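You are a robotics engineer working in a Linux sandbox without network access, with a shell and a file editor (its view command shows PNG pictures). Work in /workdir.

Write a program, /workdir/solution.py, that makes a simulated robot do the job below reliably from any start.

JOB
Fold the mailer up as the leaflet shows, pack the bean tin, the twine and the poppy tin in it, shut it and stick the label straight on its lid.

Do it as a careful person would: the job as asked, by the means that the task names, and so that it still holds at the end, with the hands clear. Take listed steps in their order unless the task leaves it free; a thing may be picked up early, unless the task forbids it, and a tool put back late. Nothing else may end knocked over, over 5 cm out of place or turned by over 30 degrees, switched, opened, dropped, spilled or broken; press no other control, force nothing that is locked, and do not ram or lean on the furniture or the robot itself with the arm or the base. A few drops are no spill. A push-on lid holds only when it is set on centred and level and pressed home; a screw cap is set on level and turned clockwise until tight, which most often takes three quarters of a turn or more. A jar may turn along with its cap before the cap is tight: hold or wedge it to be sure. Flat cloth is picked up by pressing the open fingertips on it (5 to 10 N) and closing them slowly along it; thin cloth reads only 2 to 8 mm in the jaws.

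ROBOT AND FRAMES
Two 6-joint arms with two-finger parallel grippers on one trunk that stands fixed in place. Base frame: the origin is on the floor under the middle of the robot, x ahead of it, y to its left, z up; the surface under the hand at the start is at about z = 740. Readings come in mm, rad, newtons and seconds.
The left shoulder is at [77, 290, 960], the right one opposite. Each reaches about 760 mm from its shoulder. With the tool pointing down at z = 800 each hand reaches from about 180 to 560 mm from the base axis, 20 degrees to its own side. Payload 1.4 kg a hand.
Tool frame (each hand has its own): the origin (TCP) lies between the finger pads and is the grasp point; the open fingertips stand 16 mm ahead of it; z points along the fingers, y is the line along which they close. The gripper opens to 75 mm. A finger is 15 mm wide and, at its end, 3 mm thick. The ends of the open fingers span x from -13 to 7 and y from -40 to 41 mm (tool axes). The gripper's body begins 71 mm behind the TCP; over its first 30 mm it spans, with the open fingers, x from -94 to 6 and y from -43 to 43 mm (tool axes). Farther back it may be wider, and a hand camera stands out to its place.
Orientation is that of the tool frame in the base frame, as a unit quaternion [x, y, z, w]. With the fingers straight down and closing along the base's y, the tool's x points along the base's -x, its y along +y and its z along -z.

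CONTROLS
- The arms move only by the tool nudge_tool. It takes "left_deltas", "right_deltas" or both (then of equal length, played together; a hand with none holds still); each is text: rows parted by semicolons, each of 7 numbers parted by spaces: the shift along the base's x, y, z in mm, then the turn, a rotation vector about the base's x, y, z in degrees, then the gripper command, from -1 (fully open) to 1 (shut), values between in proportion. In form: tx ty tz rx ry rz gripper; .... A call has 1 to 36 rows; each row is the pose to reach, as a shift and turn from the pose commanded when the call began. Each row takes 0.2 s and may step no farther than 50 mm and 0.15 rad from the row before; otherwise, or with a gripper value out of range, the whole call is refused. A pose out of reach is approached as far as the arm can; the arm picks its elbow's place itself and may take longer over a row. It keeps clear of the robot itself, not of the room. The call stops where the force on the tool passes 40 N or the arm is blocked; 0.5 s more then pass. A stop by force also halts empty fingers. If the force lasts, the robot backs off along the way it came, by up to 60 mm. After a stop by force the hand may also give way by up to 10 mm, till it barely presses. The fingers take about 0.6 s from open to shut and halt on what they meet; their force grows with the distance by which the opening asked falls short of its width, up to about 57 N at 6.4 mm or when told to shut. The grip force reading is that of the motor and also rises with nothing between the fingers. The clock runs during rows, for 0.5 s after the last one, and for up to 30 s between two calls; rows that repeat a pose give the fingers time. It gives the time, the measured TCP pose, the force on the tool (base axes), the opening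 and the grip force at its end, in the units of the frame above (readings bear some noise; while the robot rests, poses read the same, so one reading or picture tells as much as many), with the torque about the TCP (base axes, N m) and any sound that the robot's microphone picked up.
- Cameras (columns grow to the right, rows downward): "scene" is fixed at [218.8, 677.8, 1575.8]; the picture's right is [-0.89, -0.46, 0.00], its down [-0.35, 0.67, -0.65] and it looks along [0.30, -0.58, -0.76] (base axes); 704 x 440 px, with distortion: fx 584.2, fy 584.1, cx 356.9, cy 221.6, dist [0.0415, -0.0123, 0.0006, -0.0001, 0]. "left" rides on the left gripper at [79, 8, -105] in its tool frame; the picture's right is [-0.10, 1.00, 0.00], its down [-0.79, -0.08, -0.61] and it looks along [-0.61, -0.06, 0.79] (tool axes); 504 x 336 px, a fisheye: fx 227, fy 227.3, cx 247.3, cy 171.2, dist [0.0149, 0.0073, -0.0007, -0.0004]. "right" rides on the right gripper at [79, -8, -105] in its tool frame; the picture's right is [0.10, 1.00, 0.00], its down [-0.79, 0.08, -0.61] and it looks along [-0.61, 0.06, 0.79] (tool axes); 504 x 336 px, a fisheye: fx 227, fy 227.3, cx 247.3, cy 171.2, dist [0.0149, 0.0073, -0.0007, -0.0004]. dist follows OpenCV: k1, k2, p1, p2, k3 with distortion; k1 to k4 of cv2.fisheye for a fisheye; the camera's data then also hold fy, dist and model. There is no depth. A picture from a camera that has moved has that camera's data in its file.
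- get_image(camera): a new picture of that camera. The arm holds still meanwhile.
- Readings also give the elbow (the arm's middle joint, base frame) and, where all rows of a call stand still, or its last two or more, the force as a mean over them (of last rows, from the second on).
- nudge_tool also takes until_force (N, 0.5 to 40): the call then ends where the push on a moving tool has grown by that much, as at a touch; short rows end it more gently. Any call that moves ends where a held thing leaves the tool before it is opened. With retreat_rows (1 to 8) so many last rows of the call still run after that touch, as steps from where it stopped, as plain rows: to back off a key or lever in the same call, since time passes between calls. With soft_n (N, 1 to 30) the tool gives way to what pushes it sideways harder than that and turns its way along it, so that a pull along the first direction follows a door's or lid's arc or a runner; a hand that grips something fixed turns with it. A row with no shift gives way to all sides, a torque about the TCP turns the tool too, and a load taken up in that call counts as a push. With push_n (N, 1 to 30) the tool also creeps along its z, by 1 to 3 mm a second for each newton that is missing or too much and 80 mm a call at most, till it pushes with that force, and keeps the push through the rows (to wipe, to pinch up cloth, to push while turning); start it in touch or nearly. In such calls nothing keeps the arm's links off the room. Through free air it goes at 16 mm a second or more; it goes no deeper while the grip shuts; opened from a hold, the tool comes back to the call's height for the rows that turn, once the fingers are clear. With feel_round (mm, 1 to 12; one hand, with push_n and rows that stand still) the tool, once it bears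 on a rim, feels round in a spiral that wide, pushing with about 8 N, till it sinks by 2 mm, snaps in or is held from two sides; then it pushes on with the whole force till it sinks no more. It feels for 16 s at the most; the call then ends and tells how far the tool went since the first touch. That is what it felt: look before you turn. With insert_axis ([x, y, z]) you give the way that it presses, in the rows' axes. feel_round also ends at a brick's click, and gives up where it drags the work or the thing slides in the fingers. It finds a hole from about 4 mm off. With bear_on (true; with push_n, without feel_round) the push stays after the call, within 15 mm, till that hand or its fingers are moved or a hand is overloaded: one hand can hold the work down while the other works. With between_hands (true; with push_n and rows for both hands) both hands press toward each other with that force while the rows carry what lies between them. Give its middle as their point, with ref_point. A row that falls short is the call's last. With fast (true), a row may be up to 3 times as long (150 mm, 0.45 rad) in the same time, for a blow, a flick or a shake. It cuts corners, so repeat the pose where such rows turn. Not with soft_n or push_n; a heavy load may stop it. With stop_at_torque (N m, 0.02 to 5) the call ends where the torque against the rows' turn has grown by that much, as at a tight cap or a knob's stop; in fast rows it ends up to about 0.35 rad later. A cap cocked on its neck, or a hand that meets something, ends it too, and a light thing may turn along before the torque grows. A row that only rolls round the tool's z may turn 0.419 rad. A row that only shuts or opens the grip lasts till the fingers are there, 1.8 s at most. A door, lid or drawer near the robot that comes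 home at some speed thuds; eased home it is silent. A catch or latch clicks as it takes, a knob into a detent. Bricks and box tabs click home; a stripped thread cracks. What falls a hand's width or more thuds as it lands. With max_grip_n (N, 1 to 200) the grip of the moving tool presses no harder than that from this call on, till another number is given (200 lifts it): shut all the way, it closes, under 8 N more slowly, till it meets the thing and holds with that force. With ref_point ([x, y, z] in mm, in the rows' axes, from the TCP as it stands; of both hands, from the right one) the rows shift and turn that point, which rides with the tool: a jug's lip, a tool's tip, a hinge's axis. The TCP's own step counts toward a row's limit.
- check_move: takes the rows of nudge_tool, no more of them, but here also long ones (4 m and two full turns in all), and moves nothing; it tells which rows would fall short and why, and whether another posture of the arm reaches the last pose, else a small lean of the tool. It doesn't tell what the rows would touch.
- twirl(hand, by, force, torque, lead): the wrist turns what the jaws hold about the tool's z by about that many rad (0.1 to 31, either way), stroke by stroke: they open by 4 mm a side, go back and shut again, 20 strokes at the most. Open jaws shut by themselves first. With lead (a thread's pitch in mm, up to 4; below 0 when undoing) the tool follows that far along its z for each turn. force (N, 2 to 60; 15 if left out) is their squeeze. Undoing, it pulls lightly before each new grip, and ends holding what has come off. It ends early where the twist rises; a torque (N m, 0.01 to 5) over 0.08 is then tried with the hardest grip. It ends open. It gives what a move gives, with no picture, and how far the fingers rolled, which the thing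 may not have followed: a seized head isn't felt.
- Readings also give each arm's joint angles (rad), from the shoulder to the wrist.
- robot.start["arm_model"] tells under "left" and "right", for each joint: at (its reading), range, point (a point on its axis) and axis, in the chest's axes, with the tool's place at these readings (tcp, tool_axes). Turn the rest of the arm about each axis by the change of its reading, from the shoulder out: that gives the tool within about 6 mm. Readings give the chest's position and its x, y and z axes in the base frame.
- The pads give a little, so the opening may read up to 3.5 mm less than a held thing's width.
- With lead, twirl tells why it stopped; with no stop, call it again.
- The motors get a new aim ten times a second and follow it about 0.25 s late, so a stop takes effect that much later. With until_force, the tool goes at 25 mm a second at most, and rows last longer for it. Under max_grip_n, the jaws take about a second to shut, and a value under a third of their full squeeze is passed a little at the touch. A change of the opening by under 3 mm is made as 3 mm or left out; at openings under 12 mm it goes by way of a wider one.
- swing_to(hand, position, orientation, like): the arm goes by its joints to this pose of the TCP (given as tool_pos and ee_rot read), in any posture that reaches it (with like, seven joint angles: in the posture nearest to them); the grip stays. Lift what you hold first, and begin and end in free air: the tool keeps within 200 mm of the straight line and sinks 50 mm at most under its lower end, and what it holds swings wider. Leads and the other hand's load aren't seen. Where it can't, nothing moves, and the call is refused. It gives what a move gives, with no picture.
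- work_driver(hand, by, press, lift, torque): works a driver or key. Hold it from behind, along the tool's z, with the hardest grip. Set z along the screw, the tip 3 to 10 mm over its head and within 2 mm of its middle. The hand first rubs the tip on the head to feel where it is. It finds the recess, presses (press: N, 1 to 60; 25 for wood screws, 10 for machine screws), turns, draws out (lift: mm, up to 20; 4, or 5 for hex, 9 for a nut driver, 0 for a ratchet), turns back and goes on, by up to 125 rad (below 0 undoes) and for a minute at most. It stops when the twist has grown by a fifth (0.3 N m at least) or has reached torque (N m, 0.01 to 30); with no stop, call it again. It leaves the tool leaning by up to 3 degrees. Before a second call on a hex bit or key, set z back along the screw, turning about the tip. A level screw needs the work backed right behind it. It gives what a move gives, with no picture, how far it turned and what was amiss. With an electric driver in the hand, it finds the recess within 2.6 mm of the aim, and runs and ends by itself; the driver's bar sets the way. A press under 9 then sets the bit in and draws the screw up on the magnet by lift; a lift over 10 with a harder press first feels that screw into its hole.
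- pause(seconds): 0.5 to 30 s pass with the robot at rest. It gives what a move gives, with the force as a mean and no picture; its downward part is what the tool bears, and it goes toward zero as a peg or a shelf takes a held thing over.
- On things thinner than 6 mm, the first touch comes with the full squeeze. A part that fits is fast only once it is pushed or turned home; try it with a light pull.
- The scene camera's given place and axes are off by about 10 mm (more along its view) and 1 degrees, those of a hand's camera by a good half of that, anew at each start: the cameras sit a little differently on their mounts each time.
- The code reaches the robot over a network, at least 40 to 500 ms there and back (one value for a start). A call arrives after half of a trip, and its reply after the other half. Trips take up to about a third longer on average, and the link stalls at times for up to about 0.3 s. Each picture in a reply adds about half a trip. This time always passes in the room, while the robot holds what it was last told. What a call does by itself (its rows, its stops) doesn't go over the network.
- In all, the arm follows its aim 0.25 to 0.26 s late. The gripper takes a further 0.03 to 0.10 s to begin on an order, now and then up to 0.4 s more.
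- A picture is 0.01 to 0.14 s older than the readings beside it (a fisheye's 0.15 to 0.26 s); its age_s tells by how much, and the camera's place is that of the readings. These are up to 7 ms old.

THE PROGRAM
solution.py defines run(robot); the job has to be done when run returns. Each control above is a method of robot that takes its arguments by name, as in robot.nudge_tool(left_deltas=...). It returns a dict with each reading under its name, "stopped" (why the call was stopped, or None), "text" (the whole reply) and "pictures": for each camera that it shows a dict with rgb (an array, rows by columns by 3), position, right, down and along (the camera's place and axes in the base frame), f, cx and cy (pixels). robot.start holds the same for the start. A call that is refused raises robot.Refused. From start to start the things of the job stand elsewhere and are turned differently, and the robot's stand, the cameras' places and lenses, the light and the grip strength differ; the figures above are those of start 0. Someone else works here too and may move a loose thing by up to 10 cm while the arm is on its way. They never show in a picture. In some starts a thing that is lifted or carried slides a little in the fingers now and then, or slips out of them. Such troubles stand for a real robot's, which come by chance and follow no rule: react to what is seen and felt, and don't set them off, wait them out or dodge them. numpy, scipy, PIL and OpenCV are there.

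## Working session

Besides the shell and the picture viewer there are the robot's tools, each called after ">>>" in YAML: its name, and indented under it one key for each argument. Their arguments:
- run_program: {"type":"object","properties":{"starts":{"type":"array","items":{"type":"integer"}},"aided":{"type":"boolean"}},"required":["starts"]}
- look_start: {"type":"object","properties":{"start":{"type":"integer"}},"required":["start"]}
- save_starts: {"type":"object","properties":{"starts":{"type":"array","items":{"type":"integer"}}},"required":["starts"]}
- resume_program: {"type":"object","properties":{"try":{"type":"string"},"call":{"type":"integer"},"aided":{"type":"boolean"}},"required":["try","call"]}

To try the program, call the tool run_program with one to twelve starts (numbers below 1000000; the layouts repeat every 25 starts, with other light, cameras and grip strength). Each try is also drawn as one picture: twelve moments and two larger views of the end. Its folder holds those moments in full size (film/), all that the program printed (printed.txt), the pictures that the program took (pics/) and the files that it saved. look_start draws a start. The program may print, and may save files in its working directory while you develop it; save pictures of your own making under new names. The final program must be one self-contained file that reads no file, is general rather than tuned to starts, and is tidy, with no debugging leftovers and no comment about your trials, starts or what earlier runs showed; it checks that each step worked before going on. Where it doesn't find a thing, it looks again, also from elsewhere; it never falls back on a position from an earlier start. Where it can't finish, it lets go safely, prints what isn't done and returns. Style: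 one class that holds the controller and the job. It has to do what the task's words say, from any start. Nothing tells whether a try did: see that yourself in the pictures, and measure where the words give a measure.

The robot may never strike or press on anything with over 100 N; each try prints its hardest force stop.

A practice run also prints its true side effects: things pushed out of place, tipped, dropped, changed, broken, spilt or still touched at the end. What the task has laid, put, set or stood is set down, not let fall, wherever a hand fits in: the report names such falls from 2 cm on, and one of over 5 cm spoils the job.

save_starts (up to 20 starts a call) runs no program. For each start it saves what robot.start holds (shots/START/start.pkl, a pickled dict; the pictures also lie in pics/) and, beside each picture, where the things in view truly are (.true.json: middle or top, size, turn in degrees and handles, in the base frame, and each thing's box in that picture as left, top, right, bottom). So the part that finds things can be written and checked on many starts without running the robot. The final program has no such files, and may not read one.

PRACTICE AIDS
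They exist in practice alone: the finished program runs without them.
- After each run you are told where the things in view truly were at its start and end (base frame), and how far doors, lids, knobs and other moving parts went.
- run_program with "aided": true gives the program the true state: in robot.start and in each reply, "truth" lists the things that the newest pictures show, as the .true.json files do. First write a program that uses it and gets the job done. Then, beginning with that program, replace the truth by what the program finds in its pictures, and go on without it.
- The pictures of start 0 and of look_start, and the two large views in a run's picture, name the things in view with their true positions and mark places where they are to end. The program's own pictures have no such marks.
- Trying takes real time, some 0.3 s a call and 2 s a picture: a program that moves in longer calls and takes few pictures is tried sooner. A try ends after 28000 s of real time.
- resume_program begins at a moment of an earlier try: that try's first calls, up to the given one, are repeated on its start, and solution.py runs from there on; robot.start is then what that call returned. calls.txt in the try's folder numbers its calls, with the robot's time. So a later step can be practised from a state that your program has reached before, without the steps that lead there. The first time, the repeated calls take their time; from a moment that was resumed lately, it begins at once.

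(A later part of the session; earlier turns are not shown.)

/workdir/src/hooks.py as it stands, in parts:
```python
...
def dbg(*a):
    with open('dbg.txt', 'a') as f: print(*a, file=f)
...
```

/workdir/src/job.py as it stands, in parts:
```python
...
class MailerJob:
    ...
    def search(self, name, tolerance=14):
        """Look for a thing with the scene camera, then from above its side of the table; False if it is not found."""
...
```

>>> run_program:
  starts: [5024,5003,0,1017,1019,1021,1011,1018]
  aided: true

```text
start 5024: the program ran to its end; ended at 1500 s after 682 calls; force stops 1, the hardest at 40 N; side effects: none; picture: runs/121_start5024/film.png
truly, at the start (base frame, mm): mailer middle [433.0, -22.0, 741.0], turned -58.0 degrees; bean tin middle [394.0, -369.0, 748.0], turned -127.0 degrees; mailer inside top [437.0, -20.0, 743.0], turned -58.0 degrees; twine middle [518.0, -348.0, 749.0], turned -143.0 degrees; poppy tin middle [629.0, -289.0, 748.0], turned -120.0 degrees; label middle [439.0, 375.0, 815.0], turned -122.0 degrees; label feeder middle [470.0, 355.0, 777.0], turned -122.0 degrees; scrap tray middle [525.0, 540.0, 752.0], turned -90.0 degrees; new foam ring middle [365.0, 650.0, 754.0], turned 0.0 degrees; mailer right front ear middle [416.0, -177.0, 741.0], turned to -0.0 degrees (shut 90.0, open 0.0); mailer front wall middle [350.0, -73.0, 741.0], turned to 0.0 degrees (shut 90.0, open 0.0); mailer right outer wall middle [504.0, -136.0, 741.0], turned to -0.0 degrees (shut 90.0, open 0.0); mailer right wall top middle [525.0, -170.0, 741.0], turned to 0.0 degrees (shut 90.0, open 0.0); mailer left inner wall middle [321.0, 160.0, 741.0], turned to 0.0 degrees (shut 90.0, open 0.0); mailer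 right inner wall middle [546.0, -204.0, 741.0], turned to 0.0 degrees (shut 90.0, open 0.0); clogged foam ring middle [625.0, 660.0, 754.0], turned 0.0 degrees
truly, at the end (base frame, mm): label middle [475.0, -35.0, 814.0], turned -116.0 degrees; mailer right wall top middle [433.0, -122.0, 815.0], turned to 84.0 degrees (shut 90.0, open 0.0); mailer right outer wall middle [431.0, -125.0, 778.0], turned to 89.7 degrees (shut 90.0, open 0.0); mailer right inner wall middle [434.0, -119.0, 779.0], turned to 95.4 degrees (shut 90.0, open 0.0); mailer lid middle [475.0, -37.0, 812.0], turned to 91.2 degrees (shut 90.0, open 0.0); mailer front wall middle [419.0, -9.0, 778.0], turned to 89.3 degrees (shut 90.0, open 0.0); label feeder middle [471.0, 355.0, 777.0], turned -123.0 degrees; mailer back wall middle [529.0, -64.0, 778.0], turned to 91.0 degrees (shut 90.0, open 0.0); new foam ring middle [365.0, 650.0, 754.0], turned 0.0 degrees; mailer left wall top middle [517.0, 49.0, 815.0], turned to 80.7 degrees (shut 90.0, open 0.0); mailer left inner wall middle [515.0, 45.0, 780.0], turned to 98.7 degrees (shut 90.0, open 0.0); mailer left outer wall middle [518.0, 52.0, 778.0], turned to 89.7 degrees (shut 90.0, open 0.0); scrap tray middle [525.0, 540.0, 752.0], turned -90.0 degrees
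truly, parts that move: mailer right front ear turns from 90 (shut) to 0 (open) degrees: -0 at the start, -0 to 156.1 on the way, 89.6 at the end; mailer front wall turns from 90 (shut) to 0 (open) degrees: 0 at the start, 0 to 129.4 on the way, 89.3 at the end; mailer right outer wall turns from 90 (shut) to 0 (open) degrees: -0 at the start, -0 to 90.4 on the way, 89.7 at the end; mailer right wall top turns from 90 (shut) to 0 (open) degrees: 0 at the start, -0.7 to 98.2 on the way, 84 at the end; mailer left inner wall turns from 90 (shut) to 0 (open) degrees: 0 at the start, 0 to 114.4 on the way, 98.7 at the end; mailer right inner wall turns from 90 (shut) to 0 (open) degrees: 0 at the start, 0 to 108.3 on the way, 95.4 at the end; mailer left front ear turns from 90 (shut) to 0 (open) degrees: -0 at the start, -0 to 157.3 on the way, 89.6 at the end; mailer right back ear turns from 90 (shut) to 0 (open) degrees: 0 at the start, -57.3 to 162.9 on the way, 89.6 at the end

start 5003: the program ran to its end; ended at 1362 s after 715 calls; force stops 1, the hardest at 52 N; side effects: none; picture: runs/121_start5003/film.png
truly, at the start (base frame, mm): mailer middle [322.0, 20.0, 741.0], turned -127.0 degrees; bean tin middle [364.0, -285.0, 748.0], turned 19.0 degrees; mailer inside top [325.0, 18.0, 743.0], turned -127.0 degrees; twine middle [456.0, -355.0, 749.0], turned 100.0 degrees; poppy tin middle [564.0, -319.0, 748.0], turned -44.0 degrees; label middle [476.0, 386.0, 815.0], turned -126.0 degrees; mailer front wall middle [244.0, 79.0, 741.0], turned to 0.0 degrees (shut 90.0, open 0.0); mailer right front ear middle [172.0, -21.0, 741.0], turned to -0.0 degrees (shut 90.0, open 0.0); mailer left front ear middle [318.0, 176.0, 741.0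], turned to -0.0 degrees (shut 90.0, open 0.0); mailer right outer wall middle [242.0, -88.0, 741.0], turned to -0.0 degrees (shut 90.0, open 0.0); mailer left outer wall middle [403.0, 129.0, 741.0], turned to 0.0 degrees (shut 90.0, open 0.0); mailer back wall middle [401.0, -38.0, 741.0], turned to -0.0 degrees (shut 90.0, open 0.0); mailer right wall top middle [218.0, -120.0, 741.0], turned to 0.0 degrees (shut 90.0, open 0.0); mailer left wall top middle [426.0, 161.0, 741.0], turned to 0.0 degrees (shut 90.0, open 0.0); mailer right back ear middle [327.0, -136.0, 741.0], turned to 0.0 degrees (shut 90.0, open 0.0); mailer left back ear middle [473.0, 61.0, 741.0], turned to 0.0 degrees (shut 90.0, open 0.0)
truly, at the end (base frame, mm): label middle [459.0, -40.0, 814.0], turned -118.0 degrees; mailer right wall top middle [422.0, -124.0, 815.0], turned to 80.4 degrees (shut 90.0, open 0.0); mailer right outer wall middle [421.0, -127.0, 778.0], turned to 89.7 degrees (shut 90.0, open 0.0); mailer right inner wall middle [424.0, -121.0, 780.0], turned to 99.0 degrees (shut 90.0, open 0.0); mailer lid middle [467.0, -40.0, 812.0], turned to 91.2 degrees (shut 90.0, open 0.0); mailer front wall middle [412.0, -11.0, 778.0], turned to 89.3 degrees (shut 90.0, open 0.0); label feeder middle [506.0, 364.0, 777.0], turned -126.0 degrees; scrap tray middle [425.0, 590.0, 752.0], turned -90.0 degrees; mailer left wall top middle [511.0, 44.0, 815.0], turned to 80.5 degrees (shut 90.0, open 0.0); mailer left lid wing middle [508.0, 36.0, 785.0], turned to 91.6 degrees (shut 90.0, open 0.0); new foam ring middle [265.0, 700.0, 754.0], turned 0.0 degrees; mailer left inner wall middle [510.0, 41.0, 780.0], turned to 98.8 degrees (shut 90.0, open 0.0); mailer left outer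 wall middle [513.0, 47.0, 778.0], turned to 89.7 degrees (shut 90.0, open 0.0)
truly, parts that move: mailer front wall turns from 90 (shut) to 0 (open) degrees: 0 at the start, 0 to 130.9 on the way, 89.3 at the end; mailer right front ear turns from 90 (shut) to 0 (open) degrees: -0 at the start, -0 to 155.9 on the way, 89.6 at the end; mailer left front ear turns from 90 (shut) to 0 (open) degrees: -0 at the start, -0 to 157.1 on the way, 89.6 at the end; mailer right outer wall turns from 90 (shut) to 0 (open) degrees: -0 at the start, -0 to 90.4 on the way, 89.7 at the end; mailer left outer wall turns from 90 (shut) to 0 (open) degrees: 0 at the start, -0.9 to 90.4 on the way, 89.7 at the end; mailer back wall turns from 90 (shut) to 0 (open) degrees: -0 at the start, -0 to 155 on the way, 91 at the end; mailer right wall top turns from 90 (shut) to 0 (open) degrees: 0 at the start, -0.6 to 98.3 on the way, 80.4 at the end; mailer left wall top turns from 90 (shut) to 0 (open) degrees: 0 at the start, -5.2 to 98.4 on the way, 80.5 at the end

start 0: the program ran to its end; ended at 1547 s after 701 calls; force stops 0; side effects: none; picture: runs/121_start0/film.png
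truly, at the start (base frame, mm): mailer middle [453.0, 92.0, 741.0], turned -62.0 degrees; bean tin middle [424.0, -198.0, 748.0], turned 145.0 degrees; mailer inside top [456.0, 94.0, 743.0], turned -62.0 degrees; twine middle [483.0, -294.0, 749.0], turned -147.0 degrees; poppy tin middle [308.0, -147.0, 748.0], turned -114.0 degrees; label middle [602.0, 398.0, 815.0], turned -117.0 degrees; mailer left front ear middle [309.0, 154.0, 741.0], turned to -0.0 degrees (shut 90.0, open 0.0); mailer front wall middle [367.0, 46.0, 741.0], turned to 0.0 degrees (shut 90.0, open 0.0); mailer left outer wall middle [389.0, 211.0, 741.0], turned to 0.0 degrees (shut 90.0, open 0.0); mailer left wall top middle [370.0, 246.0, 741.0], turned to 0.0 degrees (shut 90.0, open 0.0); mailer left inner wall middle [351.0, 281.0, 741.0], turned to 0.0 degrees (shut 90.0, open 0.0); mailer left back ear middle [480.0, 246.0, 741.0], turned to 0.0 degrees (shut 90.0, open 0.0); mailer right front ear middle [426.0, -62.0, 741.0], turned to -0.0 degrees (shut 90.0, open 0.0); mailer back wall middle [539.0, 139.0, 741.0], turned to -0.0 degrees (shut 90.0, open 0.0); mailer right outer wall middle [517.0, -27.0, 741.0], turned to 0.0 degrees (shut 90.0, open 0.0); mailer right wall top middle [536.0, -62.0, 741.0], turned to 0.0 degrees (shut 90.0, open 0.0)
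truly, at the end (base frame, mm): label middle [475.0, -37.0, 814.0], turned -120.0 degrees; mailer right wall top middle [429.0, -123.0, 815.0], turned to 87.8 degrees (shut 90.0, open 0.0); mailer right outer wall middle [427.0, -125.0, 778.0], turned to 89.6 degrees (shut 90.0, open 0.0); mailer right lid wing middle [434.0, -116.0, 785.0], turned to 89.2 degrees (shut 90.0, open 0.0); mailer right inner wall middle [431.0, -119.0, 779.0], turned to 91.6 degrees (shut 90.0, open 0.0); mailer lid middle [477.0, -40.0, 812.0], turned to 91.2 degrees (shut 90.0, open 0.0); mailer front wall middle [423.0, -9.0, 778.0], turned to 89.3 degrees (shut 90.0, open 0.0); mailer back wall middle [529.0, -70.0, 778.0], turned to 91.0 degrees (shut 90.0, open 0.0); mailer left wall top middle [524.0, 43.0, 815.0], turned to 80.7 degrees (shut 90.0, open 0.0); mailer left inner wall middle [522.0, 39.0, 780.0], turned to 98.7 degrees (shut 90.0, open 0.0); new foam ring middle [365.0, 700.0, 754.0], turned 0.0 degrees; mailer left outer wall middle [525.0, 46.0, 778.0], turned to 89.7 degrees (shut 90.0, open 0.0); scrap tray middle [525.0, 590.0, 752.0], turned -90.0 degrees; label feeder middle [636.0, 381.0, 777.0], turned -117.0 degrees
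truly, parts that move: mailer left front ear turns from 90 (shut) to 0 (open) degrees: -0 at the start, -0 to 158.3 on the way, 89.6 at the end; mailer front wall turns from 90 (shut) to 0 (open) degrees: 0 at the start, 0 to 128 on the way, 89.3 at the end; mailer left outer wall turns from 90 (shut) to 0 (open) degrees: 0 at the start, -1 to 90.5 on the way, 89.7 at the end; mailer left wall top turns from 90 (shut) to 0 (open) degrees: 0 at the start, -5.4 to 98.5 on the way, 80.7 at the end; mailer left inner wall turns from 90 (shut) to 0 (open) degrees: 0 at the start, 0 to 108.3 on the way, 98.7 at the end; mailer left back ear turns from 90 (shut) to 0 (open) degrees: 0 at the start, -30.5 to 172 on the way, 89.6 at the end; mailer right front ear turns from 90 (shut) to 0 (open) degrees: -0 at the start, -0 to 156 on the way, 89.6 at the end; mailer back wall turns from 90 (shut) to 0 (open) degrees: -0 at the start, -0.2 to 155.7 on the way, 91 at the end

start 1017: the program ran to its end; ended at 1420 s after 694 calls; force stops 0; side effects: none; picture: runs/121_start1017/film.png
truly, at the start (base frame, mm): mailer middle [326.0, 69.0, 741.0], turned -98.0 degrees; bean tin middle [310.0, -238.0, 748.0], turned 13.0 degrees; mailer inside top [330.0, 68.0, 743.0], turned -98.0 degrees; twine middle [587.0, -163.0, 749.0], turned -139.0 degrees; poppy tin middle [427.0, -207.0, 748.0], turned 16.0 degrees; label middle [514.0, 426.0, 815.0], turned -72.0 degrees; mailer left outer wall middle [344.0, 203.0, 741.0], turned to 0.0 degrees (shut 90.0, open 0.0); mailer left front ear middle [247.0, 204.0, 741.0], turned to -0.0 degrees (shut 90.0, open 0.0); mailer front wall middle [229.0, 82.0, 741.0], turned to 0.0 degrees (shut 90.0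, open 0.0); mailer left wall top middle [350.0, 242.0, 741.0], turned to 0.0 degrees (shut 90.0, open 0.0); mailer left back ear middle [438.0, 177.0, 741.0], turned to 0.0 degrees (shut 90.0, open 0.0); mailer back wall middle [423.0, 56.0, 741.0], turned to -0.0 degrees (shut 90.0, open 0.0); mailer right inner wall middle [297.0, -143.0, 741.0], turned to 0.0 degrees (shut 90.0, open 0.0); mailer left inner wall middle [355.0, 281.0, 741.0], turned to 0.0 degrees (shut 90.0, open 0.0); mailer right wall top middle [302.0, -104.0, 741.0], turned to 0.0 degrees (shut 90.0, open 0.0); mailer right outer wall middle [307.0, -65.0, 741.0], turned to 0.0 degrees (shut 90.0, open 0.0)
truly, at the end (base frame, mm): label middle [374.0, -32.0, 814.0], turned -92.0 degrees; mailer right wall top middle [375.0, -133.0, 815.0], turned to 80.3 degrees (shut 90.0, open 0.0); mailer right outer wall middle [375.0, -136.0, 778.0], turned to 89.7 degrees (shut 90.0, open 0.0); mailer right inner wall middle [375.0, -129.0, 780.0], turned to 99.0 degrees (shut 90.0, open 0.0); mailer lid middle [377.0, -37.0, 812.0], turned to 91.1 degrees (shut 90.0, open 0.0); mailer front wall middle [315.0, -36.0, 778.0], turned to 89.3 degrees (shut 90.0, open 0.0); mailer left wall top middle [379.0, 58.0, 815.0], turned to 80.6 degrees (shut 90.0, open 0.0); label feeder middle [549.0, 437.0, 777.0], turned -72.0 degrees; mailer left inner wall middle [379.0, 54.0, 780.0], turned to 98.7 degrees (shut 90.0, open 0.0); mailer left outer wall middle [379.0, 61.0, 778.0], turned to 89.7 degrees (shut 90.0, open 0.0); scrap tray middle [475.0, 640.0, 752.0], turned -90.0 degrees; new foam ring middle [315.0, 750.0, 754.0], turned 0.0 degrees
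truly, parts that move: mailer left outer wall turns from 90 (shut) to 0 (open) degrees: 0 at the start, -0.9 to 90.4 on the way, 89.7 at the end; mailer left front ear turns from 90 (shut) to 0 (open) degrees: -0 at the start, -0 to 157.3 on the way, 89.6 at the end; mailer front wall turns from 90 (shut) to 0 (open) degrees: 0 at the start, 0 to 128.6 on the way, 89.3 at the end; mailer left wall top turns from 90 (shut) to 0 (open) degrees: 0 at the start, -5.3 to 98.4 on the way, 80.6 at the end; mailer left back ear turns from 90 (shut) to 0 (open) degrees: 0 at the start, -25.6 to 167.6 on the way, 89.6 at the end; mailer back wall turns from 90 (shut) to 0 (open) degrees: -0 at the start, -0 to 154.5 on the way, 91 at the end; mailer right inner wall turns from 90 (shut) to 0 (open) degrees: 0 at the start, 0 to 109.8 on the way, 99 at the end; mailer left inner wall turns from 90 (shut) to 0 (open) degrees: 0 at the start, 0 to 107.3 on the way, 98.7 at the end

start 1019: the program ran to its end; ended at 1067 s after 546 calls; force stops 0; side effects: none; picture: runs/121_start1019/film.png
truly, at the start (base frame, mm): mailer middle [404.0, 58.0, 741.0], turned -84.0 degrees; bean tin middle [282.0, -161.0, 748.0], turned -88.0 degrees; mailer inside top [408.0, 59.0, 743.0], turned -84.0 degrees; twine middle [335.0, -242.0, 749.0], turned -174.0 degrees; poppy tin middle [593.0, -210.0, 748.0], turned -148.0 degrees; label middle [513.0, 297.0, 815.0], turned -67.0 degrees; mailer right front ear middle [321.0, -75.0, 741.0], turned to -0.0 degrees (shut 90.0, open 0.0); mailer right inner wall middle [428.0, -155.0, 741.0], turned to 0.0 degrees (shut 90.0, open 0.0); mailer right wall top middle [423.0, -116.0, 741.0], turned to 0.0 degrees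 (shut 90.0, open 0.0); mailer right outer wall middle [419.0, -76.0, 741.0], turned to -0.0 degrees (shut 90.0, open 0.0); mailer left inner wall middle [380.0, 271.0, 741.0], turned to 0.0 degrees (shut 90.0, open 0.0); mailer front wall middle [307.0, 47.0, 741.0], turned to 0.0 degrees (shut 90.0, open 0.0); new foam ring middle [315.0, 700.0, 754.0], turned 0.0 degrees; scrap tray middle [475.0, 590.0, 752.0], turned -90.0 degrees; mailer left wall top middle [384.0, 232.0, 741.0], turned to 0.0 degrees (shut 90.0, open 0.0); mailer right back ear middle [513.0, -53.0, 741.0], turned to 0.0 degrees (shut 90.0, open 0.0)
truly, at the end (base frame, mm): mailer middle [394.0, -25.0, 741.0], turned -88.0 degrees; bean tin middle [564.0, -353.0, 748.0], turned 180.0 degrees; mailer inside top [398.0, -25.0, 743.0], turned -88.0 degrees; twine middle [542.0, -287.0, 749.0], turned 80.0 degrees; poppy tin middle [504.0, -358.0, 757.0], turned -180.0 degrees; label middle [513.0, 297.0, 815.0], turned -67.0 degrees; mailer left lid wing middle [453.0, 91.0, 875.0], turned to 0.0 degrees (shut 90.0, open 0.0); mailer right lid wing middle [461.0, -137.0, 875.0], turned to 0.0 degrees (shut 90.0, open 0.0); mailer left wall top middle [390.0, 70.0, 815.0], turned to 80.2 degrees (shut 90.0, open 0.0); mailer tuck flap middle [458.0, -23.0, 967.0], turned to 0.2 degrees (shut 90.0, open 0.0); mailer left outer wall middle [390.0, 73.0, 778.0], turned to 89.7 degrees (shut 90.0, open 0.0); mailer left inner wall middle [390.0, 66.0, 780.0], turned to 99.1 degrees (shut 90.0, open 0.0); mailer lid middle [457.0, -23.0, 874.0], turned to -0.1 degrees (shut 90.0, open 0.0); mailer right wall top middle [397.0, -120.0, 815.0], turned to 81.2 degrees (shut 90.0, open 0.0); mailer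 right outer wall middle [397.0, -124.0, 778.0], turned to 89.7 degrees (shut 90.0, open 0.0); mailer right inner wall middle [397.0, -117.0, 780.0], turned to 98.2 degrees (shut 90.0, open 0.0)
truly, parts that move: mailer right front ear turns from 90 (shut) to 0 (open) degrees: -0 at the start, -0 to 158.3 on the way, 89.6 at the end; mailer right inner wall turns from 90 (shut) to 0 (open) degrees: 0 at the start, -0.2 to 110.1 on the way, 98.2 at the end; mailer right wall top turns from 90 (shut) to 0 (open) degrees: 0 at the start, -1.9 to 98.4 on the way, 81.2 at the end; mailer right outer wall turns from 90 (shut) to 0 (open) degrees: -0 at the start, -0 to 90.4 on the way, 89.7 at the end; mailer left inner wall turns from 90 (shut) to 0 (open) degrees: 0 at the start, 0 to 113.6 on the way, 99.1 at the end; mailer front wall turns from 90 (shut) to 0 (open) degrees: 0 at the start, 0 to 129.9 on the way, 88.9 at the end; mailer left wall top turns from 90 (shut) to 0 (open) degrees: 0 at the start, -5.2 to 98.4 on the way, 80.2 at the end; mailer right back ear turns from 90 (shut) to 0 (open) degrees: 0 at the start, -49.3 to 156 on the way, 89.5 at the end
Setback in packing: the bean tin does not show clearly.
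Setback in packing: the bean tin does not show clearly.
Not done: packing, the wings, shutting the lid, laying the label, pressing the label on.

start 1021: the program ran to its end; ended at 1350 s after 688 calls; force stops 0; side effects: none; picture: runs/121_start1021/film.png
truly, at the start (base frame, mm): mailer middle [427.0, 61.0, 741.0], turned -78.0 degrees; bean tin middle [588.0, -286.0, 748.0], turned -35.0 degrees; mailer inside top [431.0, 61.0, 743.0], turned -78.0 degrees; twine middle [419.0, -289.0, 749.0], turned 66.0 degrees; poppy tin middle [624.0, -130.0, 748.0], turned 136.0 degrees; label middle [600.0, 318.0, 815.0], turned -96.0 degrees; new foam ring middle [365.0, 700.0, 754.0], turned 0.0 degrees; scrap tray middle [525.0, 590.0, 752.0], turned -90.0 degrees; mailer left inner wall middle [383.0, 270.0, 742.0], turned to 0.0 degrees (shut 90.0, open 0.0); mailer left wall top middle [391.0, 232.0, 742.0], turned to 0.0 degrees (shut 90.0, open 0.0); mailer left outer wall middle [399.0, 193.0, 742.0], turned to 0.0 degrees (shut 90.0, open 0.0); clogged foam ring middle [625.0, 710.0, 754.0], turned 0.0 degrees; label feeder middle [637.0, 314.0, 777.0], turned -96.0 degrees; mailer left back ear middle [496.0, 201.0, 742.0], turned to 0.0 degrees (shut 90.0, open 0.0); mailer left front ear middle [307.0, 160.0, 742.0], turned to -0.0 degrees (shut 90.0, open 0.0); cat fountain bowl middle [495.0, 850.0, 789.0], turned -90.0 degrees
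truly, at the end (base frame, mm): label middle [390.0, -19.0, 814.0], turned -88.0 degrees; mailer right wall top middle [391.0, -114.0, 815.0], turned to 81.0 degrees (shut 90.0, open 0.0); mailer right outer wall middle [391.0, -117.0, 778.0], turned to 89.7 degrees (shut 90.0, open 0.0); mailer right inner wall middle [391.0, -110.0, 780.0], turned to 98.3 degrees (shut 90.0, open 0.0); mailer lid middle [388.0, -19.0, 812.0], turned to 91.2 degrees (shut 90.0, open 0.0); mailer front wall middle [326.0, -21.0, 778.0], turned to 89.3 degrees (shut 90.0, open 0.0); mailer left wall top middle [385.0, 76.0, 815.0], turned to 80.6 degrees (shut 90.0, open 0.0); mailer left inner wall middle [385.0, 73.0, 780.0], turned to 98.8 degrees (shut 90.0, open 0.0); mailer left outer wall middle [385.0, 80.0, 778.0], turned to 89.7 degrees (shut 90.0, open 0.0); new foam ring middle [365.0, 700.0, 754.0], turned 0.0 degrees; scrap tray middle [525.0, 590.0, 752.0], turned -90.0 degrees; label feeder middle [621.0, 310.0, 777.0], turned -88.0 degrees
truly, parts that move: mailer left inner wall turns from 90 (shut) to 0 (open) degrees: 0 at the start, 0 to 109.9 on the way, 98.8 at the end; mailer left wall top turns from 90 (shut) to 0 (open) degrees: 0 at the start, -5.2 to 98.3 on the way, 80.6 at the end; mailer left outer wall turns from 90 (shut) to 0 (open) degrees: 0 at the start, -1 to 90.4 on the way, 89.7 at the end; mailer left back ear turns from 90 (shut) to 0 (open) degrees: 0 at the start, -30.6 to 172 on the way, 89.6 at the end; mailer left front ear turns from 90 (shut) to 0 (open) degrees: -0 at the start, -0 to 156.6 on the way, 89.6 at the end; mailer right front ear turns from 90 (shut) to 0 (open) degrees: 0 at the start, 0 to 158.1 on the way, 89.6 at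 the end; mailer right wall top turns from 90 (shut) to 0 (open) degrees: 0 at the start, -0.6 to 98.3 on the way, 81 at the end; mailer right outer wall turns from 90 (shut) to 0 (open) degrees: 0 at the start, 0 to 90.4 on the way, 89.7 at the end

start 1011: the program ran to its end; ended at 1355 s after 682 calls; force stops 0; side effects: none; picture: runs/121_start1011/film.png
truly, at the start (base frame, mm): mailer middle [330.0, 120.0, 741.0], turned -91.0 degrees; bean tin middle [442.0, -225.0, 748.0], turned 56.0 degrees; mailer inside top [334.0, 120.0, 743.0], turned -91.0 degrees; twine middle [644.0, -142.0, 749.0], turned -88.0 degrees; poppy tin middle [444.0, -93.0, 748.0], turned -2.0 degrees; label middle [480.0, 467.0, 815.0], turned -75.0 degrees; mailer front wall middle [232.0, 121.0, 741.0], turned to 0.0 degrees (shut 90.0, open 0.0); mailer left outer wall middle [332.0, 255.0, 741.0], turned to 0.0 degrees (shut 90.0, open 0.0); mailer left front ear middle [235.0, 244.0, 741.0], turned to -0.0 degrees (shut 90.0, open 0.0); mailer back wall middle [428.0, 119.0, 741.0], turned to -0.0 degrees (shut 90.0, open 0.0); mailer left wall top middle [332.0, 295.0, 741.0], turned to 0.0 degrees (shut 90.0, open 0.0); mailer right front ear middle [231.0, -1.0, 741.0], turned to -0.0 degrees (shut 90.0, open 0.0); mailer right outer wall middle [328.0, -15.0, 741.0], turned to 0.0 degrees (shut 90.0, open 0.0); mailer left back ear middle [428.0, 241.0, 741.0], turned to 0.0 degrees (shut 90.0, open 0.0); mailer left inner wall middle [333.0, 334.0, 741.0], turned to 0.0 degrees (shut 90.0, open 0.0); mailer right back ear middle [425.0, -4.0, 741.0], turned to 0.0 degrees (shut 90.0, open 0.0)
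truly, at the end (base frame, mm): label middle [371.0, -20.0, 814.0], turned -88.0 degrees; mailer right wall top middle [372.0, -122.0, 815.0], turned to 79.9 degrees (shut 90.0, open 0.0); mailer right outer wall middle [372.0, -125.0, 778.0], turned to 89.7 degrees (shut 90.0, open 0.0); mailer right inner wall middle [372.0, -118.0, 780.0], turned to 99.4 degrees (shut 90.0, open 0.0); mailer lid middle [369.0, -26.0, 812.0], turned to 91.2 degrees (shut 90.0, open 0.0); mailer front wall middle [307.0, -29.0, 778.0], turned to 89.3 degrees (shut 90.0, open 0.0); label feeder middle [498.0, 465.0, 777.0], turned -68.0 degrees; mailer left wall top middle [366.0, 69.0, 815.0], turned to 80.5 degrees (shut 90.0, open 0.0); mailer left inner wall middle [366.0, 65.0, 780.0], turned to 98.9 degrees (shut 90.0, open 0.0); mailer left outer wall middle [366.0, 72.0, 778.0], turned to 89.7 degrees (shut 90.0, open 0.0); scrap tray middle [475.0, 640.0, 752.0], turned -90.0 degrees; new foam ring middle [315.0, 750.0, 754.0], turned 0.0 degrees
truly, parts that move: mailer front wall turns from 90 (shut) to 0 (open) degrees: 0 at the start, 0 to 128.1 on the way, 89.3 at the end; mailer left outer wall turns from 90 (shut) to 0 (open) degrees: 0 at the start, -0.9 to 90.4 on the way, 89.7 at the end; mailer left front ear turns from 90 (shut) to 0 (open) degrees: -0 at the start, -0 to 156.6 on the way, 89.6 at the end; mailer back wall turns from 90 (shut) to 0 (open) degrees: -0 at the start, -0 to 151.2 on the way, 91 at the end; mailer left wall top turns from 90 (shut) to 0 (open) degrees: 0 at the start, -5.3 to 98.4 on the way, 80.5 at the end; mailer right front ear turns from 90 (shut) to 0 (open) degrees: -0 at the start, -0 to 156.2 on the way, 89.6 at the end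; mailer right outer wall turns from 90 (shut) to 0 (open) degrees: 0 at the start, 0 to 90.4 on the way, 89.7 at the end; mailer left back ear turns from 90 (shut) to 0 (open) degrees: 0 at the start, -35.8 to 159.3 on the way, 89.6 at the end

start 1018: the program ran to its end; ended at 1350 s after 698 calls; force stops 1, the hardest at 40 N; side effects: seed box on the floor; picture: runs/121_start1018/film.png
truly, at the start (base frame, mm): mailer middle [436.0, 89.0, 741.0], turned -111.0 degrees; bean tin middle [389.0, -220.0, 748.0], turned -45.0 degrees; mailer inside top [440.0, 88.0, 743.0], turned -111.0 degrees; twine middle [600.0, -187.0, 749.0], turned -1.0 degrees; poppy tin middle [711.0, -218.0, 748.0], turned 96.0 degrees; label middle [639.0, 314.0, 815.0], turned -60.0 degrees; mailer left front ear middle [389.0, 238.0, 741.0], turned to -0.0 degrees (shut 90.0, open 0.0); mailer left inner wall middle [512.0, 289.0, 741.0], turned to 0.0 degrees (shut 90.0, open 0.0); mailer left wall top middle [498.0, 253.0, 741.0], turned to 0.0 degrees (shut 90.0, open 0.0); new foam ring middle [415.0, 750.0, 754.0], turned 0.0 degrees; mailer left outer wall middle [484.0, 215.0, 741.0], turned to 0.0 degrees (shut 90.0, open 0.0); mailer front wall middle [345.0, 124.0, 741.0], turned to 0.0 degrees (shut 90.0, open 0.0); mailer right inner wall middle [361.0, -111.0, 741.0], turned to 0.0 degrees (shut 90.0, open 0.0); scrap tray middle [575.0, 640.0, 752.0], turned -90.0 degrees
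truly, at the end (base frame, mm): mailer middle [242.0, 100.0, 68.0], turned -57.0 degrees; bean tin middle [364.0, 159.0, 27.0], turned -147.0 degrees; mailer inside top [243.0, 100.0, 64.0], turned -57.0 degrees; twine middle [356.0, 244.0, 27.0], turned -116.0 degrees; poppy tin middle [378.0, 169.0, 11.0], turned 33.0 degrees; label middle [639.0, 314.0, 815.0], turned -60.0 degrees
truly, parts that move: mailer left front ear turns from 90 (shut) to 0 (open) degrees: -0 at the start, -0 to 156.5 on the way, 89.6 at the end; mailer left inner wall turns from 90 (shut) to 0 (open) degrees: 0 at the start, 0 to 114.2 on the way, 99.2 at the end; mailer left wall top turns from 90 (shut) to 0 (open) degrees: 0 at the start, -5.3 to 98.4 on the way, 80.1 at the end; mailer left outer wall turns from 90 (shut) to 0 (open) degrees: 0 at the start, -0.8 to 90.4 on the way, 89.7 at the end; mailer front wall turns from 90 (shut) to 0 (open) degrees: 0 at the start, 0 to 127.2 on the way, 89.5 at the end; mailer right inner wall turns from 90 (shut) to 0 (open) degrees: 0 at the start, 0 to 113.9 on the way, 85.3 at the end; mailer right wall top turns from 90 (shut) to 0 (open) degrees: 0 at the start, -1.9 to 95.3 on the way, 94.8 at the end; mailer right outer wall turns from 90 (shut) to 0 (open) degrees: -0 at the start, -0 to 90.4 on the way, 89.7 at the end
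Setback in shutting the lid: tipped.
The left hand could not withdraw: tipped
The right hand could not withdraw: tipped
Setback in shutting the lid: tipped.
The left hand could not withdraw: tipped
The right hand could not withdraw: tipped
Not done: shutting the lid, laying the label, pressing the label on.
```

```bash
cd /workdir; awk '/MARK roll_left_wall/{p=1} p' runs/121_start1018/dbg.txt | cut -c1-200 | head -80; grep -E "MARK|click|>>" runs/121_start1018/dbg.txt | cut -c1-150
```

```text
MARK roll_left_wall call 526 real 1500
528 spot bean tin right (array([ 486.6, -291.4]), -12, np.float64(1.5)) err (array([-3.8,  0.3]), -1)
530 spot bean tin right (array([ 485.6, -289.7]), -12, np.float64(1.6)) err (array([-4.8,  2. ]), -1)
539 LOOK l 582 0.72  | off:  | 
546 spot twine right (array([ 573.7, -263.4]), -28, np.float64(1.6)) err (array([7.1, 1. ]), -22)
555 LOOK l 597 0.79  | off: x-3 | 
558 put_in r [-11.  27.   4.] err [ 2. -1.  0.] op 52 x=391
   >> 559 ["right hand out of reach, approached as far as the arm can: row 1 (row 1: the arm can't take that pose from this posture; short by 0.0 mm and 0.052 rad)"]
560 put_in r [-43.  25. 139.] err [ 5. -3.  5.] op 65 
564 spot poppy tin right (array([ 563.7, -318.1]), -1, np.float64(1.3)) err (array([-0.4, -0.7]), -1)
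573 LOOK l 652 0.85  | off: x-3 | 
577 put_in r [-52. -45. 130.] err [ 3. -3.  0.] op 57 x=389 y=-12
MARK pack call 578 real 1606
GOODS [ 36. -25.  11.] [-21. -28.  12.] [-12.  38.  11.]
582 LOOK r 628 0.76  | off: x-2 y-2 | 
590 LOOK l 421 0.79 front=90 | off:  | 
591 carry r [-62.  78.  45.] err [-0. -3. -0.] op 2 y=-33
596 LOOK l 471 0.83  | off:  | 
600 fold_wing l [ 59.  55. 128.] err [ 0.  1. -1.] op 50 Lwing=135 lid=-3
601 fold_wing l [ 61.  50. 126.] err [ 1.  0. -3.] op 8 Lwing=172 lid=0
602 fold_wing l [  1. 247. 167.] err [ 1. -3.  7.] op 60 
605 rise r [-55.  55. 128.] err [ 6. -5.  4.] op 55 Lwing=93
609 LOOK r 628 0.79 front=90 Lwing=94 lid=1 | off: x-2 y-2 | 
612 hold_front_wall l [-63.  55.  46.] err [-1. -0. -2.] op 3 x=387
617 LOOK r 300 0.78 front=90 | off: x-3 y-5 | 
621 fold_wing r [ 57.  57. 127.] err [ 0.  2. -2.] op 50 Rwing=129 lid=-2
622 fold_wing r [ 56.  52. 125.] err [-3.  2. -4.] op 27 Rwing=144
626 rise l [-56.  56. 128.] err [ 4. -2.  5.] op 55 Rwing=76
630 LOOK l 670 0.85 front=90 Rwing=83 lid=1 | off: Rwing+8 x-1 | 
MARK fold_wings call 630 real 1780
635 LOOK l 612 0.81  | off: Rwing+8 x-2 | 
637 fold_tuck l [ 62.  16. 217.] err [-0.  1. -5.] op 2 lid=1
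639 fold_tuck l [ 63.  16. 193.] err [0. 1. 3.] op 2 tuck=95 lid=3 y=-35 tilt=9
640 fold_tuck l [-17.  59. 254.] err [ 1. -2. 11.] op 44 tuck=52 lid=1 x=385 tilt=0
644 LOOK l 566 0.73 tuck=53 lid=3 | off: Rwing+7 x-1 | 
646 swing_lid_shut l [ 57. -14. 230.] err [-1.  0.  1.] op 65 lid=3
647 swing_lid_shut l [ 50. -15. 220.] err [-1. -1.  1.] op 65 tuck=63 lid=5
648 swing_lid_shut l [ 35. -14. 198.] err [-3. -0.  3.] op 62 tuck=86 lid=9
649 swing_lid_shut l [ 35. -14. 190.] err [ 1. -0.  8.] op 54 tuck=100
650 swing_lid_shut l [ 33. -15. 179.] err [ 1. -1.  7.] op 44 tuck=116
651 swing_lid_shut l [ 34. -16. 163.] err [-1. -2.  2.] op 33 tuck=137
653 swing_lid_shut l [ 23. -13. 162.] err [ -1.   1. -11.] op 44 tuck=130 back=91 tilt=2
654 swing_lid_shut l [  2. -10. 154.] err [13.  4. 12.] op 44 tuck=134 lid=14 x=368 y=-30
655 swing_lid_shut l [ -4. -14. 149.] err [15.  0. 19.] op 44 tuck=138 lid=19 Rtop=92 Rinner=88 x=364 tilt=0
656 swing_lid_shut l [-10. -21. 143.] err [15. -7. 27.] op 44 tuck=145 Rtop=95 Rinner=85 x=349 y=-36
657 swing_lid_shut l [ -3. -23. 145.] err [25. -9. 40.] op 45 tuck=150
658 swing_lid_shut l [  5. -23. 141.] err [37. -9. 45.] op 45 tuck=158
659 swing_lid_shut l [ -7. -26. 116.] err [ 27. -12.  26.] op 45 tuck=143 x=347 tilt=4
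660 swing_lid_shut l [-16. -24. 110.] err [ 29. -10.  24.] op 60 lid=17 tuck=117 x=340 tilt=0
661 swing_lid_shut l [-19. -24. 112.] err [ 36. -10.  29.] op 75 lid=14 tuck=106
662 swing_lid_shut l [-17. -25. 113.] err [ 41. -11.  37.] op 75 lid=12
663 swing_lid_shut l [-15. -26. 111.] err [ 45. -12.  38.] op 75 F [-0.  3. 22.] lid=16 tilt=2
664 swing_lid_shut l [-17. -23. 104.] err [43. -9. 31.] op 75 F [-1.  3. 23.] lid=18
665 swing_lid_shut l [-45. -18. 132.] err [ 2. -4.  7.] op 75 lid=7 tuck=89 x=314 y=-29 yaw=-5
666 rise l [-46. -16. 205.] err [ 1. -2.  7.] op 75 tilt=0
670 LOOK l 510 0.72 lid=11 tuck=88 | off: Rwing+15 Rtop-12 Rinner+13 lid+4 x+2 y+4 | 
671 swing_lid_shut l [-32. 119. 289.] err [-2. -1.  9.] op 64 
673 swing_lid_shut l [ 27. -14. 184.] err [-4. -0. -3.] op 64 tuck=104
674 swing_lid_shut l [ 23. -11. 184.] err [ 1.  3. -2.] op 61 tuck=102
675 swing_lid_shut l [ 23. -11. 170.] err [ 3.  3. -3.] op 54 tuck=119 lid=10
676 swing_lid_shut l [ 20. -11. 161.] err [ 1.  3. -2.] op 44 tuck=126
677 swing_lid_shut l [ 24. -14. 156.] err [-0.  0.  3.] op 33 tuck=138 lid=12
679 swing_lid_shut l [ 12. -16. 163.] err [-0. -2. -0.] op 44 tuck=126 lid=10 tilt=3
680 swing_lid_shut l [ -2. -17. 154.] err [ 9. -3. 12.] op 44 tuck=130 lid=16 tilt=6
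681 swing_lid_shut l [-14. -18. 140.] err [ 5. -4. 11.] op 44 tuck=138 lid=19 tilt=11
682 swing_lid_shut l [-24. -18. 126.] err [ 1. -4. 10.] op 44 tuck=143 lid=16 x=301 yaw=-3 tilt=17
683 swing_lid_shut l [-25. -16. 113.] err [ 3. -2.  8.] op 44 lid=20 x=293 y=-27
684 swing_lid_shut l [-16. -15. 115.] err [16. -1. 18.] op 44 tuck=148
685 swing_lid_shut l [-12. -16. 113.] err [22. -2. 23.] op 44 tuck=142 tilt=11
686 swing_lid_shut l [ -6. -16. 110.] err [38. -2. 23.] op 59 tuck=122 x=291 tilt=4
687 swing_lid_shut l [ -7. -17. 108.] err [48. -3. 26.] op 75 tuck=106 tilt=0
688 swing_lid_shut l [ -6. -19. 109.] err [52. -5. 33.] op 75 
689 swing_lid_shut l [ -7. -18. 108.] err [54. -4. 34.] op 75 F [ 1.  5. 24.] Rwing=74
690 swing_lid_shut l [ -9. -16. 103.] err [52. -2. 29.] op 75 F [-4.  7. 26.] 
691 swing_lid_shut l [-45. -18. 128.] err [ 3. -4.  4.] op 75 lid=1 tuck=98 x=256 y=-15 yaw=-14 tilt=9
692 rise l [-46. -18. 204.] err [ 2. -4.  6.] op 75 tuck=72 x=252 yaw=-12 tilt=6
   >> 693 ['heard: thud, thud, thud, thud']
693 look l [-31. 205. 240.] err [-1.  0.  5.] op 75 x=230 y=97 yaw=32 tilt=94
LOOK FAILED tipped
SETBACK RuntimeError: tipped ['carry_out', 'shut', 'until', '<lambda>', 'swing_lid_shut', 'look', 'look', 'fly', 'travel', 'sweep', 'play']
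   >> 90 ["right hand out of reach, approached as far as the arm can: row 1 (row 1: the arm can't take that pose from this posture; short by 0.0 mm an
   >> 91 ['stopped in row 6 (right hand): the force on the tool passed its limit at 40 N (the readings are from after the stop); the commanded pose is
   >> 98 ['stopped in row 4 (right hand): the held thing left the tool; the commanded pose is now the measured one']
   >> 111 ["right hand out of reach, approached as far as the arm can: row 1 (row 1: the arm can't take that pose from this posture; short by 0.0 mm a
MARK prepare call 205 real 357
MARK break_creases call 303 real 548
MARK raise_front_wall call 322 real 598
MARK raise_back_wall call 342 real 662
MARK fold_ears call 424 real 1046
   >> 470 ['heard: click, click']
MARK roll_right_wall call 473 real 1311
   >> 516 ['heard: click, click']
MARK roll_left_wall call 526 real 1500
   >> 559 ["right hand out of reach, approached as far as the arm can: row 1 (row 1: the arm can't take that pose from this posture; short by 0.0 mm a
MARK pack call 578 real 1606
MARK fold_wings call 630 real 1780
   >> 693 ['heard: thud, thud, thud, thud']
```

```bash
cd /workdir; awk '/MARK prepare/{exit} {print}' runs/121_start1019/dbg.txt | cut -c1-170 | grep -v "^    "; echo ......; awk '/MARK roll_left_wall/{p=1} p' runs/121_start1019/dbg.txt | cut -c1-170 | head -70
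```

```text
6 park l [-105.  392.  246.] err [ 3. -3.  3.] op 75 x=404 y=58 yaw=6
calibrated {'left': '1.2', 'right': '1.0', 'scene': '0.0'} [408.1  51.2   5.4] ([404.0, 58.0, 741.0], 6.0)
59 overlook r [-48. 336. 208.] err [ -8.  -3. -10.] op 0 x=408 y=51
namespace(near=np.float64(216.0), right=np.float64(-408.0), far=np.float64(730.0))
63 spot bean tin scene (array([ 285.1, -141. ]), -15, np.float64(8.6)) err (array([ 2.9, 24.5]), 73)
65 spot bean tin right (array([ 280.1, -166.5]), -88, np.float64(1.3)) err (array([-2., -1.]), 0)
66 spot twine scene (array([ 334.1, -248.5]), 3, np.float64(2.3)) err (array([ 0.4, -1.1]), -3)
67 spot poppy tin scene (array([ 597.9, -221.6]), 43, np.float64(5.2)) err (array([ 5.6, -1.4]), 11)
69 spot poppy tin right (array([ 590.2, -222.2]), 31, np.float64(1.8)) err (array([-2., -2.]), -1)
70 spot label scene (array([522.3, 289.4]), 23, np.float64(3.1)) err (array([0.9, 1.2]), 0)
73 spot bean tin right (array([ 283.4, -164. ]), -89, np.float64(1.0)) err (array([1.2, 1.5]), -1)
75 pick r [-149.  203.   -0.] err [-7.  3. -3.] op 52 
79 set_aside r [112. 435.  58.] err [ 0.  7. -0.] op 68 
81 spot twine right (array([ 332.7, -251. ]), 10, np.float64(1.0)) err (array([-1. , -3.6]), 4)
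84 pick r [-98. 294.  66.] err [ 6. -0.  4.] op 75 
85 hover r [-99. 321. 125.] err [7. 0. 6.] op 75 
86 spot twine right (array([ 277.6, -215.6]), -90, np.float64(1.1)) err (array([-3.7, -2. ]), 83)
88 spot twine right (array([ 280.1, -213.3]), -80, np.float64(0.9)) err (array([-1.2,  0.2]), -87)
91 pick r [-146.  251.   44.] err [ 6. -0.  4.] op 52 
96 spot poppy tin right (array([ 592.4, -223.8]), 31, np.float64(1.3)) err (array([ 0.1, -3.6]), -1)
101 set_aside r [ 47. 425.   9.] err [3. 4. 8.] op 48 
107 LOOK r 533 0.97  | off:  | 
112 slide r [-94. 333.  -2.] err [-7. -8. -5.] op 0 F [ 8. -5.  2.] x=389 y=5 yaw=1
117 LOOK r 563 0.95  | off:  | 
121 slide r [  4. 168.  -1.] err [-14.   4.  -4.] op 0 F [ 6. -5.  5.] x=369 y=-57 yaw=-2
126 LOOK r 578 0.97  | off: y-2 | 
calibrated {'left': '1.8', 'right': '1.6', 'scene': '0.0'} [365.5 -59.8  -2.3] ([367.0, -51.0, 742.0], -1.0)
191 prepare l [-31. 208. 238.] err [-1.  3.  3.] op 75 x=365 y=-60
......
MARK roll_left_wall call 513 real 1461
515 spot bean tin right (array([ 575.4, -365.4]), 89, np.float64(4.9)) err (array([19. ,  0.2]), 89)
517 spot bean tin right (array([ 567.5, -365.9]), 0, np.float64(3.5)) err (array([11.1, -0.2]), 0)
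519 spot bean tin right (array([ 570.8, -366.2]), -89, np.float64(5.0)) err (array([14.4, -0.5]), -89)
521 spot bean tin right (array([ 563. , -360.5]), -1, np.float64(3.1)) err (array([6.6, 5.1]), -1)
523 spot bean tin right (array([ 569.1, -366. ]), -88, np.float64(5.1)) err (array([12.7, -0.4]), -88)
SETBACK RuntimeError: the bean tin does not show clearly ['carry_out', 'pack', 'until', '<lambda>', 'put_in', 'pick', 'hover']
532 LOOK r 753 0.87 front=90 back=89 | off:  | 
534 spot bean tin right (array([ 564. , -359.8]), -1, np.float64(3.2)) err (array([7.6, 5.9]), -1)
536 spot bean tin right (array([ 571.5, -365.7]), 89, np.float64(5.0)) err (array([15.1, -0. ]), 89)
538 spot bean tin right (array([ 566.8, -366.6]), -1, np.float64(3.8)) err (array([10.4, -1. ]), -1)
540 spot bean tin right (array([ 570.1, -366.4]), -89, np.float64(4.9)) err (array([13.7, -0.8]), -89)
542 spot bean tin right (array([ 563.6, -360.1]), -2, np.float64(3.1)) err (array([7.2, 5.5]), -2)
SETBACK RuntimeError: the bean tin does not show clearly ['carry_out', 'pack', 'until', '<lambda>', 'put_in', 'pick', 'hover']
END 546 real 1500
```

```bash
cd /workdir; python3 - <<'E'
import glob,re
for d in sorted(glob.glob('runs/09[4-9]_*')+glob.glob('runs/10[0-8]_*')+glob.glob('runs/121_*')):
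    try: L=open(d+'/dbg.txt').read().split('\n')
    except: continue
    o=[]
    for i,l in enumerate(L):
        m=re.search(r'fold_wing (.) .* op (\d+) .*wing=(1[4-9]\d)',l)
        if m and int(m[2])<45: o.append('%s op%s>%s'%m.groups())
        m=re.search(r'LOOK . \d+ [\d.]+ front=\d+ (.wing=\d+) .*?\| off:(.*?)\|',l)
        if m: o.append(m[1]+'('+''.join(re.findall(m[1][:5]+r'([+-]\d+)',m[2]))+')')
    e=[]
    for l in L:
        m=re.search(r'swing_lid_shut l \[.*?\] err \[(.*?)\] op (\d+)',l)
        if m:
            v=[float(x) for x in m[1].split()]; e.append(round((v[0]**2+v[1]**2+v[2]**2)**.5))
    if o: print(d[5:],*o,'| lag',*e[:24])
E
```

```text
094_start0 r op7>172 Rwing=96(+3) l op7>172 Lwing=89(-4) | lag 3 5 9 9 3 12 8 10 9 1 3 7 13 13 12 9 8
094_start1 r op8>172 Rwing=88() l op6>172 Lwing=92() | lag 4 2 5 7 9 2 13 7 9 7 2 2 10 13 14 12 9 8
094_start10 r op8>172 Rwing=90() l op7>172 Lwing=89(-4) | lag 2 5 9 9 2 11 8 11 10 4 3 9 17 15 16 17 16
094_start4 r op8>172 Rwing=88() l op7>172 Lwing=95(+3) | lag 4 6 10 11 4 4 12 12 6 5 2 5 9 13 13 13 11 10
094_start5 r op8>172 Rwing=91() l op7>172 Lwing=92() | lag 3 5 6 10 5 2 16 7 10 11 4 1 10 11 10 12 11 9 3 4 4 4 4 0
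094_start6 r op18>158 Rwing=83() l op7>172 Lwing=91() | lag 2 5 10 8 3 13 12 20 10 9 8 8 11 11 12 12 9 4 3 2 7 3 2 4
094_start9 r op7>172 Rwing=90() l op7>172 Lwing=95() | lag 3 4 8 11 1 12 9 7 5 1 5 6 10 11 11 7
096_start27 r op7>172 Rwing=91() l op7>172 Lwing=95(+3) | lag 0 4 7 7 4 5 11 10 10 6 5 12 7 12 7 8 8 8 5
096_start28 r op21>151 Rwing=75() r op7>172 Rwing=91() l op7>172 Lwing=93() | lag 2 2 2 6 7 7 8 6 6 8 1 13 16 14 15 13 10 9 11
096_start30 r op12>167 Rwing=92(+6) l op7>172 Lwing=92() | lag 3 4 8 6 9 3 15 11 8 4 4 5 10 15 11 10 9 11
096_start32 r op17>160 Rwing=90(+8) l op7>172 Lwing=92() | lag 2 6 10 8 3 11 13 22 4 2 15 6 8 7 8 8 9
096_start33 r op21>154 Rwing=85(+5) l op7>172 Lwing=98(+6) | lag 4 4 8 9 4 12 12 26 8 6 17 13 14 11 9 8 8
096_start36 r op7>172 Rwing=95() l op7>172 Lwing=93() | lag 2 4 7 6 8 8 12 12 4 4 4 10 13 15 11 10 10 10
099_start1001 r op7>172 Rwing=86() l op7>172 Lwing=94() | lag 3 7 13 13 4 15 9 11 5 2 8 5 12 8 5 4
099_start1008 r op16>159 Rwing=84() l op7>172 Lwing=95(+3) | lag 2 4 10 10 3 15 9 14 4 1 8 5 8 7 7 9 8
099_start29 r op7>172 Rwing=95() l op7>172 Lwing=92() | lag 2 4 8 8 3 13 10 9 5 3 8 10 14 10 6 2
099_start35 r op7>172 Rwing=95(+3) l op7>172 Lwing=89(-4) | lag 2 5 10 10 3 15 11 8 5 4 10 11 10 9 9 9 9
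099_start59 r op22>151 Rwing=86(+4) l op7>172 Lwing=91() | lag 4 5 7 10 3 11 11 23 5 6 14 13 12 10 8 8 8
103_start13 r op7>172 Rwing=90(-3) l op7>172 Lwing=96(+3) | lag 3 5 9 8 4 12 11 8 4 3 10 7 12 11 8 9 9
103_start16 r op8>172 Rwing=91(+3) l op6>172 Lwing=90(-4) | lag 1 5 9 9 4 3 14 9 6 4 4 7 5 12 11 9 8 9
103_start17 r op21>153 Rwing=79() l op7>172 Lwing=92() | lag 1 5 7 9 2 12 12 21 3 1 12 8 11 7 6 8 8
103_start57 r op19>155 Rwing=84(+4) l op7>172 Lwing=89(-3) | lag 2 6 10 9 9 9 16 10 15 3 6 14 9 9 8 8 9 9
103_start60 r op7>172 Rwing=89() l op7>172 Lwing=92() | lag 2 5 10 10 4 13 11 8 3 5 8 10 14 10 8 9 9
108_start10 l op7>172 Lwing=89(-4) r op8>172 Rwing=87() | lag 4 1 4 8 8 4 12 8 12 9 8 13 6 13 9 8 9 9
108_start14 l op7>172 Lwing=90() r op21>152 Rwing=85(+5) | lag 3 5 11 11 5 12 13 25 4 8 15 10 6 8 6 7
108_start15 l op8>172 Lwing=89(-3) r op21>151 Rwing=96(+17) | lag 2 5 6 10 6 18 10 20 4 4 14 12 10 8 9 9 10 3
108_start37 l op6>172 Lwing=90(-3) r op7>172 Rwing=94() | lag 2 4 8 10 3 13 8 8 5 4 11 13 14 11 9 9 9
108_start39 l op6>172 Lwing=89(-3) r op7>172 Rwing=92() | lag 4 6 9 9 2 13 7 10 14 10 8 2 10 8 6 8 7
108_start40 l op7>172 Lwing=94() r op7>172 Rwing=96(+3) | lag 3 4 9 8 5 13 9 5 5 2 7 11 15 12 10 9 11
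108_start6 l op7>172 Lwing=92() r op7>172 Rwing=95() | lag 2 4 9 9 4 15 8 11 7 5 10 8 9 8 7 7 8
121_start0 l op6>172 Lwing=89(-4) r op20>156 Rwing=88(+6) | lag 1 5 8 10 3 9 14 21 6 9 14 10 14 12 9 10 9 3
121_start1011 l op7>172 Lwing=91() r op6>172 Rwing=96(+4) | lag 2 5 7 8 4 13 8 9 5 3 10 6 10 8 9 10 11 3
121_start1017 l op7>172 Lwing=93() r op7>172 Rwing=94() | lag 2 4 10 9 8 8 17 10 5 5 5 9 9 10 8 9 10 11
121_start1018 l op8>172 Lwing=94() r op27>144 Rwing=83(+8) | lag 1 2 4 8 7 3 11 18 24 32 48 59 39 39 47 56 60 54 8 9 5 4 5 4
121_start1021 l op8>172 Lwing=94() r op7>172 Rwing=97(+5) | lag 3 7 10 9 4 14 11 6 6 2 13 7 11 8 7 7 9 3
121_start5003 l op7>172 Lwing=93() r op7>172 Rwing=98(+4) | lag 4 2 5 9 11 2 15 12 12 10 3 12 5 12 9 7 8 8 1
121_start5024 l op7>172 Lwing=96(+3) r op6>172 Rwing=96(+4) | lag 3 6 9 12 2 13 8 8 4 3 9 9 12 8 7 7 7 4
```

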